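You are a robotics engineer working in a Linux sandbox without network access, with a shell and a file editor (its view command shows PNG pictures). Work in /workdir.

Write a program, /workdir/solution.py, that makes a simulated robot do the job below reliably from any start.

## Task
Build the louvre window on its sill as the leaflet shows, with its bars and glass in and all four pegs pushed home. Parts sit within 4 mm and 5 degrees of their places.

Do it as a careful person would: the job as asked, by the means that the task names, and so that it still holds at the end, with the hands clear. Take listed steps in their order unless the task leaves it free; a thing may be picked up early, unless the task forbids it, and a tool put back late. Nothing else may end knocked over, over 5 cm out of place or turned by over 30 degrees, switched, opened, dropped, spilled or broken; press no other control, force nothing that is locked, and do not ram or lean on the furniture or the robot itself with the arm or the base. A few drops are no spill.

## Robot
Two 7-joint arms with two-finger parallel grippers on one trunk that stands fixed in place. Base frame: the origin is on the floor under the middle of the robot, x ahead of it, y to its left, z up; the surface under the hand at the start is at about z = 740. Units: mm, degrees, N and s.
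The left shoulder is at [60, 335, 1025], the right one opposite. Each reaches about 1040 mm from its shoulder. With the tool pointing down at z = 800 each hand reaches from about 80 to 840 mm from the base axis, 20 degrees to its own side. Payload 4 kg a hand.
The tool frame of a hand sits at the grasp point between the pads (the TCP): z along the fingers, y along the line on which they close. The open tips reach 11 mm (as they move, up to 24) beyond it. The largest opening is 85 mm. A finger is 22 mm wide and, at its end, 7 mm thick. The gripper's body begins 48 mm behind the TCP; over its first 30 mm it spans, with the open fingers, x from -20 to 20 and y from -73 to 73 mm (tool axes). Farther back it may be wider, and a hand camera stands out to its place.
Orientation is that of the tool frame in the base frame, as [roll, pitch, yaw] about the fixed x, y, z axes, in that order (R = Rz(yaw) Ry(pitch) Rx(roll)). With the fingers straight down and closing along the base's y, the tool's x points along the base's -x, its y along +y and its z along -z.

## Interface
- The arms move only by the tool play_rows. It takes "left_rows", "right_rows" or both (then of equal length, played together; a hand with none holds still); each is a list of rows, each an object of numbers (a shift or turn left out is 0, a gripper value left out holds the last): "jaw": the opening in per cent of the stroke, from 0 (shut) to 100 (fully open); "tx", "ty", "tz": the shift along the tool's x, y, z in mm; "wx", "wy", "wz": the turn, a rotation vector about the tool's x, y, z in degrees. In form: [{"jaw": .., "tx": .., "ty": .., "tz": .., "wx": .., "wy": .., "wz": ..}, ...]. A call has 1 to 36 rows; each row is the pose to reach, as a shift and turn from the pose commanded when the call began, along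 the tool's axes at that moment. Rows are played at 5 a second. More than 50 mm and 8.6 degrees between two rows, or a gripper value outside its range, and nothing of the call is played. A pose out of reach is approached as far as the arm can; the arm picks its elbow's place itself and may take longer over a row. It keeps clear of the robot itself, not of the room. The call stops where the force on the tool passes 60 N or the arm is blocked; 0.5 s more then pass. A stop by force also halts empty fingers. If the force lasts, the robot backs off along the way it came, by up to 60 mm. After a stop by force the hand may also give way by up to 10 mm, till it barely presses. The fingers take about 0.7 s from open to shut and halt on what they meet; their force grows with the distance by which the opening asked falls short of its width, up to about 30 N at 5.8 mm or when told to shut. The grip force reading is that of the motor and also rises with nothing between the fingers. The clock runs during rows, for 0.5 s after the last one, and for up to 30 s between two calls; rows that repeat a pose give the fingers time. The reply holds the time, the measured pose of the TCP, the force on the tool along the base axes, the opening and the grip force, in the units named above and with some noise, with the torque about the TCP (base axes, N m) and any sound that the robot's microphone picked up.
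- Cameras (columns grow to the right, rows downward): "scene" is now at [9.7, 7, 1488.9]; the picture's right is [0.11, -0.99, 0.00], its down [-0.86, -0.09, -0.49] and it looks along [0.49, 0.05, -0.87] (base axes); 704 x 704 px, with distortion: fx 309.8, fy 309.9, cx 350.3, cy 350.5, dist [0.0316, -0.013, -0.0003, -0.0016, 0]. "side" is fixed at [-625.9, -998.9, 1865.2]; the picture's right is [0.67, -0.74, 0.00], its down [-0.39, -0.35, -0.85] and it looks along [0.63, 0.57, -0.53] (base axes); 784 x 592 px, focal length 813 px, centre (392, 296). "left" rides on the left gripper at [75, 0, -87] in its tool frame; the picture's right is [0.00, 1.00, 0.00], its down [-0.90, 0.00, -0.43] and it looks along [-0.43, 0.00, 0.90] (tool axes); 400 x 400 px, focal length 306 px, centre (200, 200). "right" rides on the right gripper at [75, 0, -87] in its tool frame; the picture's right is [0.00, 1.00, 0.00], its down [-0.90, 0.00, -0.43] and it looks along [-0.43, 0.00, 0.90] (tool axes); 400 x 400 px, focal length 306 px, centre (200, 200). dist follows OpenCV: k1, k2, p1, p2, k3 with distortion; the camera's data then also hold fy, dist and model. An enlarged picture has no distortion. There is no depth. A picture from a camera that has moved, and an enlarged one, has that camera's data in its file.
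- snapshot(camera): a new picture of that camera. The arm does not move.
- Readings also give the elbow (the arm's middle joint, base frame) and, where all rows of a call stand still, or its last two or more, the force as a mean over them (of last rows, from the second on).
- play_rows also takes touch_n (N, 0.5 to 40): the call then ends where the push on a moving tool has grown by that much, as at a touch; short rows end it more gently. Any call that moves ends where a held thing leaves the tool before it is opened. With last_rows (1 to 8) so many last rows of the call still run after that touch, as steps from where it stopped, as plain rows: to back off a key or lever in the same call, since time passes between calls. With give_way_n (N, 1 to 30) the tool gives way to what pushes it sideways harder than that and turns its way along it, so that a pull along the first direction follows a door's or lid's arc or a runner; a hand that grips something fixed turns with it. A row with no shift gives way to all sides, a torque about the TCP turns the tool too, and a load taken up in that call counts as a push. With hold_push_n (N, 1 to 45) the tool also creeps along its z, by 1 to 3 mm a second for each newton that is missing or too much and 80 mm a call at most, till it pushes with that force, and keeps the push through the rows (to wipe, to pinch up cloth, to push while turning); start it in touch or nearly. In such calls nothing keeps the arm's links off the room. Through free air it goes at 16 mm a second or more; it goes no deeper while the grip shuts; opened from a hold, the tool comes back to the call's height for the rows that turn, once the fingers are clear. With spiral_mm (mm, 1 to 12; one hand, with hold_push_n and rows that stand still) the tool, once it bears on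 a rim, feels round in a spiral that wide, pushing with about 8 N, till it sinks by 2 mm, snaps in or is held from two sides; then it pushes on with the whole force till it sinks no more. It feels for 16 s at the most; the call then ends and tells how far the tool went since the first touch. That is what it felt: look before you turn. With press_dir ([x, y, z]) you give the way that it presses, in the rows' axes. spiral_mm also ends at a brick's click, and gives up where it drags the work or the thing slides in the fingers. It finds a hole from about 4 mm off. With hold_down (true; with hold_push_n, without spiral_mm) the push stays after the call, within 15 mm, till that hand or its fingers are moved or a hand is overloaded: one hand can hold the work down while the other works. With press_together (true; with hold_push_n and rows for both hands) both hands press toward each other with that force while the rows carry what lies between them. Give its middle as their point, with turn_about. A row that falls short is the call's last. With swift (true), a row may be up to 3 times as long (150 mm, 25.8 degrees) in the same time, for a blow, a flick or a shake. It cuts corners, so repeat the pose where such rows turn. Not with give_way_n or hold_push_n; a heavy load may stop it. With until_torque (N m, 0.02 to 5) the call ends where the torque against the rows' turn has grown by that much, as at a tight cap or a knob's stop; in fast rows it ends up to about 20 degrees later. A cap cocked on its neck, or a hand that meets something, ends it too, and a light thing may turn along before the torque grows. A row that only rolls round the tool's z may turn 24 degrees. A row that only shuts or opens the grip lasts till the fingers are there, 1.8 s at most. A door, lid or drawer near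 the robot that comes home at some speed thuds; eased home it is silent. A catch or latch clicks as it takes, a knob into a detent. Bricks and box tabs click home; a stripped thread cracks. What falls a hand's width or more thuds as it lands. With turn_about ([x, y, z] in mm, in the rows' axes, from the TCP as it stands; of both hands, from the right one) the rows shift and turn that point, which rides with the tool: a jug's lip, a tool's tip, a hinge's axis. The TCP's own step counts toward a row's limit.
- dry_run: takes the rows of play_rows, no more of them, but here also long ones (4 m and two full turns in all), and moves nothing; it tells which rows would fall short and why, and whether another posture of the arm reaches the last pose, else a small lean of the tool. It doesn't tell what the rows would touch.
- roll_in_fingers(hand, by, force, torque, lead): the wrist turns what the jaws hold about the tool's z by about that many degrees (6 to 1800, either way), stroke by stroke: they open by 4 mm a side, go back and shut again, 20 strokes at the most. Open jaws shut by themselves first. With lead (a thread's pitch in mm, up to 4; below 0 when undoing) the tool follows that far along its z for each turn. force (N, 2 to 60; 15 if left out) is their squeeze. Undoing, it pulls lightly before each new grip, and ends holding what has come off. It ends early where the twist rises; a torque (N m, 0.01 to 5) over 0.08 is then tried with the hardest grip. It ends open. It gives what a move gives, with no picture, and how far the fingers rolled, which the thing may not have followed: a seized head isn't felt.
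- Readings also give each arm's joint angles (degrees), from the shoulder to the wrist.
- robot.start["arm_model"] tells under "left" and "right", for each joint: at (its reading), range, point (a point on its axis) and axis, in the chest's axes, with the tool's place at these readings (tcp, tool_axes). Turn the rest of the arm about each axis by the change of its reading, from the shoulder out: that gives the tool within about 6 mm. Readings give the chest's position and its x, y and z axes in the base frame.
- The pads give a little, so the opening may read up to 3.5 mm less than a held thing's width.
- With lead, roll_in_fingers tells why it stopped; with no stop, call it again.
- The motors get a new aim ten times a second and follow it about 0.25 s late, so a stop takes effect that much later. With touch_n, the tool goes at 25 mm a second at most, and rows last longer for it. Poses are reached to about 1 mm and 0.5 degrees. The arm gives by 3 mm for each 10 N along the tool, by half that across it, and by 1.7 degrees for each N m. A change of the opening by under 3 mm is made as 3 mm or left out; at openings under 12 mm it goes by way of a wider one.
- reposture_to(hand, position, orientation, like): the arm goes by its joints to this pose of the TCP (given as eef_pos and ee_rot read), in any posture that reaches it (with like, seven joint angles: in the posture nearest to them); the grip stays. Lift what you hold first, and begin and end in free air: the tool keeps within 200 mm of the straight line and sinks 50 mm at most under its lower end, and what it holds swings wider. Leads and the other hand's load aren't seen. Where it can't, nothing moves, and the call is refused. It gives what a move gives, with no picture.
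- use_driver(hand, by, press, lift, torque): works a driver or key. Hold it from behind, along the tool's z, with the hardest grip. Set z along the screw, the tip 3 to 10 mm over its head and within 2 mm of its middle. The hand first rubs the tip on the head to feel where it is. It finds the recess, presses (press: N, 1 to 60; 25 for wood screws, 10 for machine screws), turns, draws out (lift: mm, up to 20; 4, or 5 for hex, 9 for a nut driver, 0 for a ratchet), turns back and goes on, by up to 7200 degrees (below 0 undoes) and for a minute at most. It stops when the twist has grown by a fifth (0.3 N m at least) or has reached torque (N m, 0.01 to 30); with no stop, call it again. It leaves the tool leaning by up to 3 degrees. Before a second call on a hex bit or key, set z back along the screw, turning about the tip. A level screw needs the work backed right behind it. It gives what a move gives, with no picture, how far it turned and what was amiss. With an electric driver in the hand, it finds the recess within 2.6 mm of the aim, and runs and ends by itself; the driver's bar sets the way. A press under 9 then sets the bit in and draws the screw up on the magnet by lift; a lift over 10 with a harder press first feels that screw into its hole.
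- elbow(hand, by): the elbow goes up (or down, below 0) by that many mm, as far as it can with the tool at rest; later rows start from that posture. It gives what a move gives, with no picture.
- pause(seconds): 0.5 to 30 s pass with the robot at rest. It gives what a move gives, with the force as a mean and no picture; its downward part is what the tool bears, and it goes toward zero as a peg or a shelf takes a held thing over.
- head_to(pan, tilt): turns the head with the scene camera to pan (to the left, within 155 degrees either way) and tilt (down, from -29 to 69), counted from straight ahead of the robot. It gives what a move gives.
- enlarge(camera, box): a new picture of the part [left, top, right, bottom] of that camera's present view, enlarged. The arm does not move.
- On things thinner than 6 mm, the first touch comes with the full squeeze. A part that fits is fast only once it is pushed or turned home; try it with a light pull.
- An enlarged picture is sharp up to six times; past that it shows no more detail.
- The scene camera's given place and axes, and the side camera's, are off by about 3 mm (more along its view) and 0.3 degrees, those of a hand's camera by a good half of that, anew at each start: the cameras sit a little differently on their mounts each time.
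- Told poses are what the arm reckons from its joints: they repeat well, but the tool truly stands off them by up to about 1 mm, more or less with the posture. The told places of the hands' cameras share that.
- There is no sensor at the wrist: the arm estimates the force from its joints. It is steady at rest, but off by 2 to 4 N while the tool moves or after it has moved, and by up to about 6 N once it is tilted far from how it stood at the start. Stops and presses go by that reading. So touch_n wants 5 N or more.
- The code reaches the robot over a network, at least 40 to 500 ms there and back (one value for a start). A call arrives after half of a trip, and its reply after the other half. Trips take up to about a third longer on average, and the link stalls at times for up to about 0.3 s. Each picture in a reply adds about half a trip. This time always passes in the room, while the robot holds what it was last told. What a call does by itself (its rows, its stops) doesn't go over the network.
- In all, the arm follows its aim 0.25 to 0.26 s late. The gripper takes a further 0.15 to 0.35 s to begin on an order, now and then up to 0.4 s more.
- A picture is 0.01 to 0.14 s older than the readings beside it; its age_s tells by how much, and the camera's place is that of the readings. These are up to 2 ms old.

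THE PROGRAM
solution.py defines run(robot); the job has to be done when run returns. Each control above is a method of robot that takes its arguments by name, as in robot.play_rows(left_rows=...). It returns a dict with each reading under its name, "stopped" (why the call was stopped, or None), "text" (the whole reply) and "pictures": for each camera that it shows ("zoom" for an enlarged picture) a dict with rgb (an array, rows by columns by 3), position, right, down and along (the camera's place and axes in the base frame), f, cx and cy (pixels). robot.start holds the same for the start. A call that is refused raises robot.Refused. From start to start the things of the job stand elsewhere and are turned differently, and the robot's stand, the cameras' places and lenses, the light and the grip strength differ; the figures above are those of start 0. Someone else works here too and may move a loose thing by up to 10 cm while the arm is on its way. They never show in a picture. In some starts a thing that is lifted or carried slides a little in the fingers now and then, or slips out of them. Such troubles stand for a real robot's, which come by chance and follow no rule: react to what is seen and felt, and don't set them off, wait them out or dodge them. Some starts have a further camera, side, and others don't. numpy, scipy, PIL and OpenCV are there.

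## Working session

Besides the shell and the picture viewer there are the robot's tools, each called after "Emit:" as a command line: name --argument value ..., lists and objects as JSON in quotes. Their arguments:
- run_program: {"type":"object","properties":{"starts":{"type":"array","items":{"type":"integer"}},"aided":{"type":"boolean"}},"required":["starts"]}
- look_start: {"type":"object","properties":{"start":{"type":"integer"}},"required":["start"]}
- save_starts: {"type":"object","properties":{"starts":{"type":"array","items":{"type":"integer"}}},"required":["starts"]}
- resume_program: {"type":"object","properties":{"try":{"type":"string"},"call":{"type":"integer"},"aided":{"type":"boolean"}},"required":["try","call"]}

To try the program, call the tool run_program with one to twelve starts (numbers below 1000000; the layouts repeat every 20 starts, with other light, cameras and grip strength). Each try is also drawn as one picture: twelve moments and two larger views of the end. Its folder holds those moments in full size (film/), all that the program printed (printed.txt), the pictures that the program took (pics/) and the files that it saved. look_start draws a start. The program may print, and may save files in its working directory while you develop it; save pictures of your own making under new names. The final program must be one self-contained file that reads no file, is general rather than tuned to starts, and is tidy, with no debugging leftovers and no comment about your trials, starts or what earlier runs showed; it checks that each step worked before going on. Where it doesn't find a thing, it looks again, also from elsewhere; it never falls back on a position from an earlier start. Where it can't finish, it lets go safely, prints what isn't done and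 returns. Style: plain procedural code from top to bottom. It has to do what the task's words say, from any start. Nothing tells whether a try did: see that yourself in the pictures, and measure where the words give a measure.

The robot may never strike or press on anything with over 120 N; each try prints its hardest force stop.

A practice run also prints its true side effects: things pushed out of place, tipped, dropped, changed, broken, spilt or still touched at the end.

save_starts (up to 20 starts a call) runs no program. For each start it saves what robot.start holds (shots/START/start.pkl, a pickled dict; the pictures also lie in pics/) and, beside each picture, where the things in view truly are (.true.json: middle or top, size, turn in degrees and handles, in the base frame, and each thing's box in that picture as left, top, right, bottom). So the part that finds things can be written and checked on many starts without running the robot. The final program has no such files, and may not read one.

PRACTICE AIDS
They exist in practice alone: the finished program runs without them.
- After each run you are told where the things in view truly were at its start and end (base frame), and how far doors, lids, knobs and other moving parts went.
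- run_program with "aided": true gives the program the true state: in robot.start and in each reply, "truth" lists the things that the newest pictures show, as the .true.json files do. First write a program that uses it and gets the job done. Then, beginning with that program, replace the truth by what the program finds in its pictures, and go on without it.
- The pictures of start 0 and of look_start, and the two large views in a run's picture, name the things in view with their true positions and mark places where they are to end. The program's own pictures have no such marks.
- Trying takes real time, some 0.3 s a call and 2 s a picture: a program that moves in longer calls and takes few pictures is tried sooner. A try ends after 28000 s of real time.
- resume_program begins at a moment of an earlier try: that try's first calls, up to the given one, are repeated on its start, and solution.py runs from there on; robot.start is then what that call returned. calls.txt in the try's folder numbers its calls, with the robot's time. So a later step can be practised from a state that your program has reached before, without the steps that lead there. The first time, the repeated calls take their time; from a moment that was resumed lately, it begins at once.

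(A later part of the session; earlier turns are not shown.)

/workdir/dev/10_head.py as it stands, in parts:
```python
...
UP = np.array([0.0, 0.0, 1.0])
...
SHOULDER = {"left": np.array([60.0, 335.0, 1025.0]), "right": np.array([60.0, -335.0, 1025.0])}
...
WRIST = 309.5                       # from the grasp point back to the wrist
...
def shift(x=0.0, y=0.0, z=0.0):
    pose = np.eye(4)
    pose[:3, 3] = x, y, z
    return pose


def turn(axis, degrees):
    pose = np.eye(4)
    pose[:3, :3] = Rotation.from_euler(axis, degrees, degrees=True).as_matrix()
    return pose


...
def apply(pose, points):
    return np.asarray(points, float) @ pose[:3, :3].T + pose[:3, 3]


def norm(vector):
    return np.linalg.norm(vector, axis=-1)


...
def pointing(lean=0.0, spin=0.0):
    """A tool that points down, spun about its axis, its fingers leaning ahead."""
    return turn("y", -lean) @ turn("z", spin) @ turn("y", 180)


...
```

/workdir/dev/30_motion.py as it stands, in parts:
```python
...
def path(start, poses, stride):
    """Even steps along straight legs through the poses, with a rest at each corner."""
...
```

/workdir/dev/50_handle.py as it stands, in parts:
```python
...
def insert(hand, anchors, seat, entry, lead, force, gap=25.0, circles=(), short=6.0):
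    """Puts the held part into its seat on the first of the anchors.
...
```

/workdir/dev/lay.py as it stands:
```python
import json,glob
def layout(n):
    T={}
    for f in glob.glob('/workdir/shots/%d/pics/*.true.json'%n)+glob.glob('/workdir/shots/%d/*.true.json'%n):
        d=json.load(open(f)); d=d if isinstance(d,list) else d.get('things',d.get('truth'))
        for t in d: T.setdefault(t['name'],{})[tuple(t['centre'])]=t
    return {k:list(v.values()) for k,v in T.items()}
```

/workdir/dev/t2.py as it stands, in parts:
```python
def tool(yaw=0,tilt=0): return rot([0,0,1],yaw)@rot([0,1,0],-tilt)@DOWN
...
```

```bash
cd /workdir && cat > /tmp/cap.py <<'E'
import sys; sys.path.insert(0,'dev')
exec(open('dev/10_head.py').read())
from lay import layout
def elbow_at(hand,w,psi):
    s=SHOULDER[hand]; d=norm(w-s); a=(w-s)/d; up=UP-a*a[2]; up/=norm(up); out=np.cross(up,a)*(1 if hand=='left' else -1)
    x=(421**2-314**2+d*d)/2/d
    return s+a*x+np.sqrt(max(421**2-x*x,0))*(np.cos(np.radians(psi))*up+np.sin(np.radians(psi))*out),d
def cap(hand,tool,F,psi):
    w=apply(tool,(0,0,-WRIST)); e,d=elbow_at(hand,w,psi); a5=(w-e)/norm(w-e); a6=np.cross(a5,tool[:3,2]); j6=np.degrees(np.arcsin(norm(a6))); a6/=norm(a6)
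    t=np.cross(tool[:3,2]*.333,F); g=np.cross(tool[:3,2]*.15,[0,0,-20])
    lim=9.3 if hand=='right' else 11
    c=[(lim-np.sign(t@a)*(g@a))/abs(t@a) for a in(a5,a6)]
    return min(c),np.argmin(c)+5,d,j6
for n in(0,1,3,6,10,12,15,17):
    s=layout(n)['window sill'][0]; sill=shift(*s['centre'][:2],780)@turn('z',s['yaw']+90); print('layout',n,s['centre'],s['yaw']+90)
    for nm,depth,seat in(('sill L',124,shift(-62,139,-15)),('sill R',124,shift(-62,-139,-15)),('head L',58,shift(-62,139,226)),('head R',58,shift(-62,-139,226))):
        S=sill@seat; o='  %s R:'%nm
        for roll in(-19,0,10,19,27,35):
            T=S@turn('x',roll)@shift(-20,0,-4)@pointing(20)@shift(11,0,-24)
            o+=' %3d:'%roll+'/'.join('%2.0f'%cap('right',T,-S[:3,0],p)[0] for p in(0,25))+'(%3.0f)'%cap('right',T,-S[:3,0],0)[2]
        o+='  L:'
        for roll in(0,-10,-19,-27):
            T=S@turn('x',roll)@shift(depth+11.5,0,-3)@pointing(0,90)@shift(z=-24)
            o+=' %3d:'%roll+'/'.join('%2.0f'%cap('left',T,S[:3,0],p)[0] for p in(0,25,50))+'(%3.0f)'%cap('left',T,S[:3,0],0)[2]
        print(o)
E
python /tmp/cap.py
```

```text
layout 0 [533.0, 62.0, 760.0] -3.0
  sill L R: -19:27/27(704)   0:36/32(613)  10:53/41(565)  19:103/54(523)  27:32/35(488)  35:54/27(456)  L:   0:34/39/48(575) -10:33/36/44(566) -19:34/34/40(563) -27:35/33/36(563)
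  sill R R: -19:40/33(455)   0:100/51(377)  10:27/37(338)  19:38/29(307)  27:47/26(284)  35:48/27(268)  L:   0:40/47/42(684) -10:37/45/44(653) -19:35/41/50(628) -27:33/37/50(609)
  head L R: -19:36/36(754)   0:29/27(675)  10:33/29(630)  19:40/33(588)  27:54/40(549)  35:53/55(512)  L:   0:34/38/46(594) -10:33/36/43(584) -19:33/35/40(575) -27:33/34/38(567)
  head R R: -19:30/27(528)   0:40/30(471)  10:42/35(438)  19:32/45(408)  27:27/64(381)  35:29/38(354)  L:   0:42/46/42(701) -10:40/45/39(668) -19:38/46/39(639) -27:36/43/43(613)
layout 1 [602.0, 60.0, 760.0] -2.0
  sill L R: -19:29/28(728)   0:37/31(641)  10:52/39(596)  19:95/55(556)  27:53/52(524)  35:177/29(496)  L:   0:34/37/42(640) -10:33/35/39(631) -19:33/34/37(627) -27:34/33/35(627)
  sill R R: -19:40/31(494)   0:92/46(425)  10:226/62(393)  19:75/37(367)  27:81/27(349)  35:54/28(337)  L:   0:39/39/39(742) -10:38/41/44(713) -19:35/39/44(690) -27:34/37/43(672)
  head L R: -19:38/38(776)   0:31/29(701)  10:34/30(658)  19:42/34(618)  27:46/41(582)  35:35/56(547)  L:   0:34/36/41(650) -10:33/36/40(640) -19:33/35/39(631) -27:33/34/37(624)
  head R R: -19:33/28(562)   0:41/32(511)  10:34/39(482)  19:28/51(455)  27:26/39(431)  35:29/29(408)  L:   0:40/40/40(752) -10:40/43/47(721) -19:38/43/44(693) -27:36/41/45(669)
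layout 3 [591.0, 38.0, 760.0] 3.0
  sill L R: -19:29/27(677)   0:43/34(595)  10:68/44(552)  19:61/66(516)  27:43/44(487)  35:107/27(462)  L:   0:35/40/47(621) -10:33/37/45(606) -19:33/35/41(596) -27:33/33/38(590)
  sill R R: -19:46/33(460)   0:130/50(403)  10:401/76(378)  19:130/41(361)  27:72/27(350)  35:52/30(345)  L:   0:42/42/42(752) -10:40/44/46(718) -19:37/42/48(689) -27:35/39/48(667)
  head L R: -19:35/34(729)   0:33/29(659)  10:39/31(619)  19:43/37(582)  27:35/46(549)  35:28/65(516)  L:   0:35/40/46(636) -10:34/38/46(619) -19:33/36/44(604) -27:33/35/41(591)
  head R R: -19:36/29(533)   0:34/36(492)  10:29/46(470)  19:26/36(450)  27:28/29(432)  35:33/27(415)  L:   0:44/44/44(765) -10:44/47/45(729) -19:42/46/40(697) -27:39/46/41(668)
layout 6 [592.0, 39.0, 760.0] -2.0
  sill L R: -19:28/27(704)   0:38/32(618)  10:57/41(573)  19:113/60(534)  27:50/43(502)  35:136/28(474)  L:   0:34/38/43(635) -10:33/35/41(624) -19:33/34/38(619) -27:34/33/36(617)
  sill R R: -19:42/32(472)   0:104/48(405)  10:37/55(373)  19:62/34(349)  27:72/27(333)  35:53/28(322)  L:   0:40/40/40(746) -10:38/41/45(715) -19:36/40/46(691) -27:34/37/44(671)
  head L R: -19:38/38(754)   0:31/28(680)  10:35/30(637)  19:44/34(597)  27:44/42(562)  35:34/58(527)  L:   0:34/37/43(647) -10:33/36/41(634) -19:33/35/40(624) -27:33/34/38(615)
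  head R R: -19:33/28(543)   0:40/32(494)  10:33/40(466)  19:28/48(440)  27:27/36(418)  35:30/28(396)  L:   0:41/41/41(756) -10:41/44/47(724) -19:39/44/43(695) -27:37/42/44(670)
layout 10 [595.0, 43.0, 760.0] -18.0
  sill L R: -19:29/29(786)   0:29/28(691)  10:38/34(640)  19:58/46(595)  27:77/42(557)  35:27/30(523)  L:   0:33/33/35(677) -10:33/33/34(681) -19:34/33/33(688) -27:34/33/33(696)
  sill R R: -19:33/31(520)   0:64/46(431)  10:43/36(383)  19:29/28(342)  27:43/26(309)  35:50/28(281)  L:   0:35/37/38(721) -10:34/36/39(703) -19:33/35/38(690) -27:33/34/37(681)
  head L R: -19:34/34(831)   0:30/30(747)  10:28/27(698)  19:33/29(653)  27:41/35(612)  35:58/45(572)  L:   0:33/33/35(682) -10:33/33/34(685) -19:33/33/34(687) -27:33/33/34(689)
  head R R: -19:27/27(586)   0:32/28(515)  10:39/31(474)  19:52/37(435)  27:49/48(400)  35:30/75(364)  L:   0:36/37/38(727) -10:35/38/41(707) -19:35/37/41(689) -27:34/36/40(674)
layout 12 [541.0, 48.0, 760.0] 0.0
  sill L R: -19:28/27(680)   0:40/33(592)  10:61/43(545)  19:133/55(505)  27:28/34(472)  35:79/27(442)  L:   0:34/41/46(578) -10:33/37/47(566) -19:33/34/42(558) -27:34/33/38(556)
  sill R R: -19:43/33(441)   0:118/51(370)  10:26/41(337)  19:43/30(312)  27:51/27(294)  35:51/27(283)  L:   0:42/47/42(703) -10:39/47/43(669) -19:36/43/48(642) -27:34/39/52(620)
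  head L R: -19:34/34(731)   0:30/28(656)  10:35/30(612)  19:44/34(572)  27:51/42(535)  35:37/59(499)  L:   0:35/40/45(598) -10:34/38/46(584) -19:33/36/43(571) -27:33/34/40(561)
  head R R: -19:32/27(516)   0:43/32(466)  10:34/38(437)  19:28/52(411)  27:27/38(388)  35:31/28(366)  L:   0:44/46/44(719) -10:42/44/39(684) -19:40/47/38(653) -27:37/45/41(625)
layout 15 [559.0, 60.0, 760.0] -8.0
  sill L R: -19:29/29(737)   0:33/30(645)  10:46/38(595)  19:80/54(552)  27:58/38(516)  35:40/28(484)  L:   0:33/36/41(613) -10:33/34/38(609) -19:34/33/36(610) -27:35/33/34(613)
  sill R R: -19:37/32(482)   0:82/49(400)  10:33/37(358)  19:35/29(323)  27:47/26(296)  35:50/27(275)  L:   0:38/42/47(699) -10:36/41/48(673) -19:34/38/46(652) -27:33/36/43(636)
  head L R: -19:36/36(785)   0:29/27(704)  10:31/28(658)  19:37/31(614)  27:48/38(575)  35:75/51(536)  L:   0:33/36/40(627) -10:33/35/39(621) -19:33/34/37(616) -27:33/33/36(612)
  head R R: -19:29/27(552)   0:36/29(490)  10:47/33(454)  19:38/41(420)  27:29/56(390)  35:27/85(359)  L:   0:39/43/47(711) -10:38/43/43(683) -19:36/42/43(658) -27:35/40/47(636)
layout 17 [602.0, 67.0, 760.0] 3.0
  sill L R: -19:29/28(708)   0:40/33(625)  10:60/41(582)  19:58/60(546)  27:27/59(516)  35:139/29(490)  L:   0:34/39/46(625) -10:33/36/43(612) -19:33/34/40(605) -27:34/33/37(602)
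  sill R R: -19:43/32(489)   0:97/47(428)  10:34/72(401)  19:156/48(382)  27:78/27(369)  35:54/30(361)  L:   0:41/41/41(745) -10:39/43/47(713) -19:36/41/48(686) -27:34/38/46(666)
  head L R: -19:40/40(757)   0:33/29(686)  10:38/31(646)  19:44/36(608)  27:37/44(575)  35:30/61(542)  L:   0:34/38/45(638) -10:34/37/43(624) -19:33/36/41(612) -27:33/34/39(602)
  head R R: -19:36/29(558)   0:36/35(513)  10:30/44(489)  19:27/38(467)  27:27/31(447)  35:31/27(429)  L:   0:43/43/43(756) -10:42/46/45(723) -19:40/46/41(692) -27:38/44/42(666)
```

```bash
cd /workdir && cat > /tmp/cap2.py <<'E'
exec(open('/tmp/cap.py').read().split('for n in(0')[0])
S0=[layout(n)['window sill'][0] for n in range(20)]
print([(int(s['centre'][0]),int(s['centre'][1]),int(s['yaw']+90)) for s in S0])
for nm,depth,seat,leans in(('sill L',124,shift(-62,139,-15),(20,30)),('sill R',124,shift(-62,-139,-15),(20,30)),('head L',58,shift(-62,139,226),(20,45,60)),('head R',58,shift(-62,-139,226),(20,45,60))):
  for L in leans:
    o='%s L=%d '%(nm,L)
    for roll in(-10,0,10,19,27,35):
        r=np.array([[cap('right',shift(*s['centre'][:2],780)@turn('z',s['yaw']+90)@seat@turn('x',roll)@shift(x,0,-4)@pointing(L)@shift(11,0,-24),-turn('z',s['yaw']+90)[:3,0],p) for s in S0 for x in(-65,-16)] for p in(0,20,40)])
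        o+=' |%3d: '%roll+'/'.join('%2.0f'%v for v in r[:,:,0].min(1))+' d%3.0f-%3.0f'%(r[0,:,2].min(),r[0,:,2].max())
    print(o)
E
python /tmp/cap2.py
```

```text
[(533, 62, -3), (602, 60, -2), (553, 41, 5), (591, 38, 3), (567, 55, 8), (527, 60, -1), (592, 39, -2), (584, 49, -1), (574, 56, 10), (564, 63, 1), (595, 43, -18), (598, 46, -5), (541, 48, 0), (594, 41, -1), (549, 54, 0), (559, 60, -8), (561, 52, 10), (602, 67, 3), (545, 67, -1), (577, 61, -7)]
sill L L=20  |-10: 27/27/27 d578-743 |  0: 29/28/27 d534-692 | 10: 38/35/32 d492-641 | 19: 37/43/40 d456-596 | 27: 26/29/33 d427-558 | 35: 27/27/28 d402-524
sill L L=30  |-10: 27/27/27 d546-726 |  0: 31/30/29 d504-678 | 10: 41/38/35 d463-631 | 19: 27/31/34 d428-589 | 27: 27/27/30 d400-555 | 35: 27/27/28 d376-523
sill R L=20  |-10: 42/36/31 d369-480 |  0: 53/42/36 d337-432 | 10: 26/30/32 d300-405 | 19: 29/27/28 d267-385 | 27: 41/27/27 d244-373 | 35: 41/28/27 d227-372
sill R L=30  |-10: 35/36/35 d327-456 |  0: 27/30/32 d293-410 | 10: 27/27/29 d264-365 | 19: 29/27/27 d234-340 | 27: 33/27/27 d209-326 | 35: 34/28/27 d191-321
head L L=20  |-10: 28/27/27 d641-793 |  0: 28/27/26 d604-748 | 10: 28/27/27 d565-699 | 19: 32/30/28 d529-654 | 27: 30/36/32 d496-613 | 35: 27/41/39 d464-573
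head L L=45  |-10: 31/31/31 d547-734 |  0: 31/31/31 d515-698 | 10: 34/33/32 d482-660 | 19: 40/38/37 d451-626 | 27: 44/43/43 d423-595 | 35: 33/36/38 d395-564
head L L=60  |-10: 40/41/42 d498-704 |  0: 42/42/43 d474-678 | 10: 48/48/47 d449-651 | 19: 50/51/54 d427-627 | 27: 44/46/49 d407-606 | 35: 42/44/46 d387-586
head R L=20  |-10: 28/27/26 d463-555 |  0: 30/28/27 d440-517 | 10: 27/32/29 d409-492 | 19: 26/28/33 d379-470 | 27: 26/26/32 d351-450 | 35: 27/27/28 d324-438
head R L=45  |-10: 36/35/33 d338-475 |  0: 41/40/36 d320-443 | 10: 52/46/41 d296-407 | 19: 32/39/38 d274-374 | 27: 31/35/35 d254-344 | 35: 31/31/33 d229-313
head R L=60  |-10: 57/57/53 d264-434 |  0: 47/50/48 d248-410 | 10: 42/45/45 d231-384 | 19: 41/42/43 d215-360 | 27: 41/42/42 d199-339 | 35: 42/42/42 d181-318
```

```bash
cd /workdir && python - <<'E'
import glob,re,collections
import numpy as np
S=collections.defaultdict(list)
for f in sorted(glob.glob('runs/02[3-6]*/log.txt')):
    step=''
    for l in open(f):
        if 'SAVE' in l and 'astray' not in l: step=l.split()[3]
        if ' sight ' in l:
            m=re.findall(r'\[([^\]]*)\]',l); tw=np.array(m[1].split(),float); h=np.array(m[2].split(),float); a=np.array(m[3].split(),float)
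            k=re.sub(r'_\d|left_|right_','',step); S[k].append((h,a))
            if np.abs(tw[:3]).max()>2.5 or np.abs(tw[3:]).max()>2 or h[0]<0.75: print(f[5:16],step,tw,h,a)
for k,v in S.items():
    h=np.array([x[0] for x in v]); print(k,len(v),'hand',np.percentile(h[:,0],[0,5,25,50]),'scene',np.percentile(h[:,1],[0,5,25,50]))
I=collections.defaultdict(list)
for f in sorted(glob.glob('runs/02[3-6]*/log.txt')):
    for l in open(f):
        if ' inspect ' in l:
            m=re.findall(r'\[([^\]]*)\]',l); I[l.split()[2]].append(max(map(float,m[1].split())))
for k,v in I.items(): print(k,len(v),np.percentile(v,[0,2,5,10,25,50]).round(2))
E
```

```text
023_start23 left_jamb [-1.1  0.3  2.9  0.   0.1 -0.4] [0.98 0.89] [1. 1.]
023_start23 glass_blade_2 [-0.5  0.4  7.1  0.3 -0.3  0. ] [0.97 0.85] [0.82 0.88 0.27 0.79 0.1  0.84]
023_start23 glass_blade_3 [-0.6  0.1  6.6  0.2 -0.1  0.1] [1.   0.86] [0.51 0.9  0.35 0.75 0.38 0.76]
023_start25 bar_1 [ 0.5  0.3  5.9  0.2  0.7 -0. ] [0.97 0.99] [0.99 0.99]
023_start25 bar_1 [ 0.6  0.5  5.4  0.1  1.7 -0. ] [1.   0.99] [1. 1.]
023_start25 bar_1 [ 0.6 -0.1  4.4 -0.   1.5  0. ] [1.   0.96] [1. 1.]
023_start25 bar_1 [ 1.7  0.3  6.3 -0.2  0.4  0.1] [1.   0.99] [0.98 1.  ]
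023_start25 right_jamb [-1.9  0.9  5.   0.5 -0.2  0.3] [0.91 0.91] [0.99 1.  ]
023_start25 glass_blade_1 [-3.2  0.3  3.1 -0.1  2.2 -0. ] [1.   0.96] [0.75 0.96 0.28 0.   0.   0.89]
023_start25 head_rail [-2.5 -0.2 -0.9  0.   0.4  0.3] [0.6  0.98] [0.   0.9  0.   0.75 0.   0.67]
023_start27 bar_4 [ 1.6 -0.5 -3.   0.1 -0.3 -0.1] [1.   0.99] [1. 1.]
023_start27 bar_5 [ 2.6 -0.2 -2.7  0.1 -0.8 -0. ] [1. 1.] [1. 1.]
023_start27 right_jamb [-0.7 -0.1  4.  -0.   0.1  0.4] [0.96 0.83] [0.99 1.  ]
023_start28 right_jamb [-2.1  0.   4.3  0.1  0.2  0.6] [0.98 0.89] [1. 1.]
023_start28 glass_blade_1 [-1.9 -0.5  4.2 -0.1 -0.4 -0.2] [1.   0.82] [0.77 0.95 0.1  0.76 0.   0.72]
023_start28 glass_blade_3 [-2.1 -0.1  4.4 -0.3 -0.1 -0.2] [1.   0.86] [0.58 0.87 0.36 0.82 0.48 0.64]
026_start41 right_jamb [-1.3 -0.3  3.8 -0.  -0.2  0. ] [0.89 0.94] [1. 1.]
026_start42 left_jamb [-1.2  0.5  3.5 -0.1  0.  -0.5] [0.96 0.97] [1. 1.]
026_start42 right_jamb [-2.5 -0.8  3.2 -0.1  0.2  0.1] [0.98 0.95] [0.99 1.  ]
026_start43 right_jamb [-1.8  0.1  4.5 -0.1  0.1  0.4] [0.99 0.88] [1. 1.]
026_start43 right_sill_peg [-2.6  0.9 -0.2 -0.1  2.  -0.1] [0.96 0.  ] [0.97 0.99]
026_start43 head_rail [-1.4  0.2  6.6  0.1  0.1  0.1] [0.99 0.98] [0.   0.76 0.   0.79 0.   0.78]
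026_start44 right_jamb [-1.1 -0.5  3.8  0.1  0.1  0.3] [0.99 0.88] [1. 1.]
026_start44 glass_blade_2 [ 1.   0.3  3.  -0.1 -0.2 -0.1] [1.   0.83] [0.8  0.82 0.25 0.83 0.1  0.76]
026_start46 left_jamb [-0.3 -0.1  2.8 -0.1  0.  -0.6] [0.98 0.89] [1. 1.]
026_start46 right_jamb [-0.5 -1.   4.1 -0.1  0.1  0.5] [0.97 0.89] [1. 1.]
026_start46 glass_blade_1 [ 0.8 -0.6  2.6 -0.2  0.7 -0.1] [1.   0.98] [0.73 1.   0.27 0.57 0.   0.88]
026_start46 glass_blade_2 [ 0.6  0.   2.9 -0.2  0.2 -0. ] [1.   0.95] [0.77 0.87 0.15 0.66 0.   0.83]
026_start47 right_jamb [-0.6 -0.2  4.5  0.1 -0.1  0.4] [0.99 0.84] [1. 1.]
026_start48 right_jamb [-0.7 -0.6  2.9  0.1  0.   0.6] [0.99 0.89] [1. 1.]
026_start49 right_jamb [ -9.6   0.2 -12.7   0.6   2.2   0. ] [0.47 0.67] [0.66 0.76]
026_start51 right_jamb [-2.5 -0.8  4.1 -0.1  0.2  0.2] [0.98 0.94] [1. 1.]
bar 78 hand [0.94 0.99 1.   1.  ] scene [0.95   0.9685 0.99   1.    ]
jamb 27 hand [0.47  0.896 0.96  0.98 ] scene [0.67  0.833 0.875 0.89 ]
sill_peg 22 hand [0.96 0.97 0.97 0.99] scene [0. 0. 0. 0.]
glass_blade 30 hand [0.97   0.9835 1.     1.    ] scene [0.77  0.82  0.83  0.875]
head_rail 17 hand [0.6   0.728 0.94  0.99 ] scene [0.97 0.97 0.97 0.98]
head_peg 16 hand [0.95 0.95 0.97 0.97] scene [0. 0. 0. 0.]Traceback (most recent call last):
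  File "<stdin>", line 18, in <module>
IndexError: list index out of range
```

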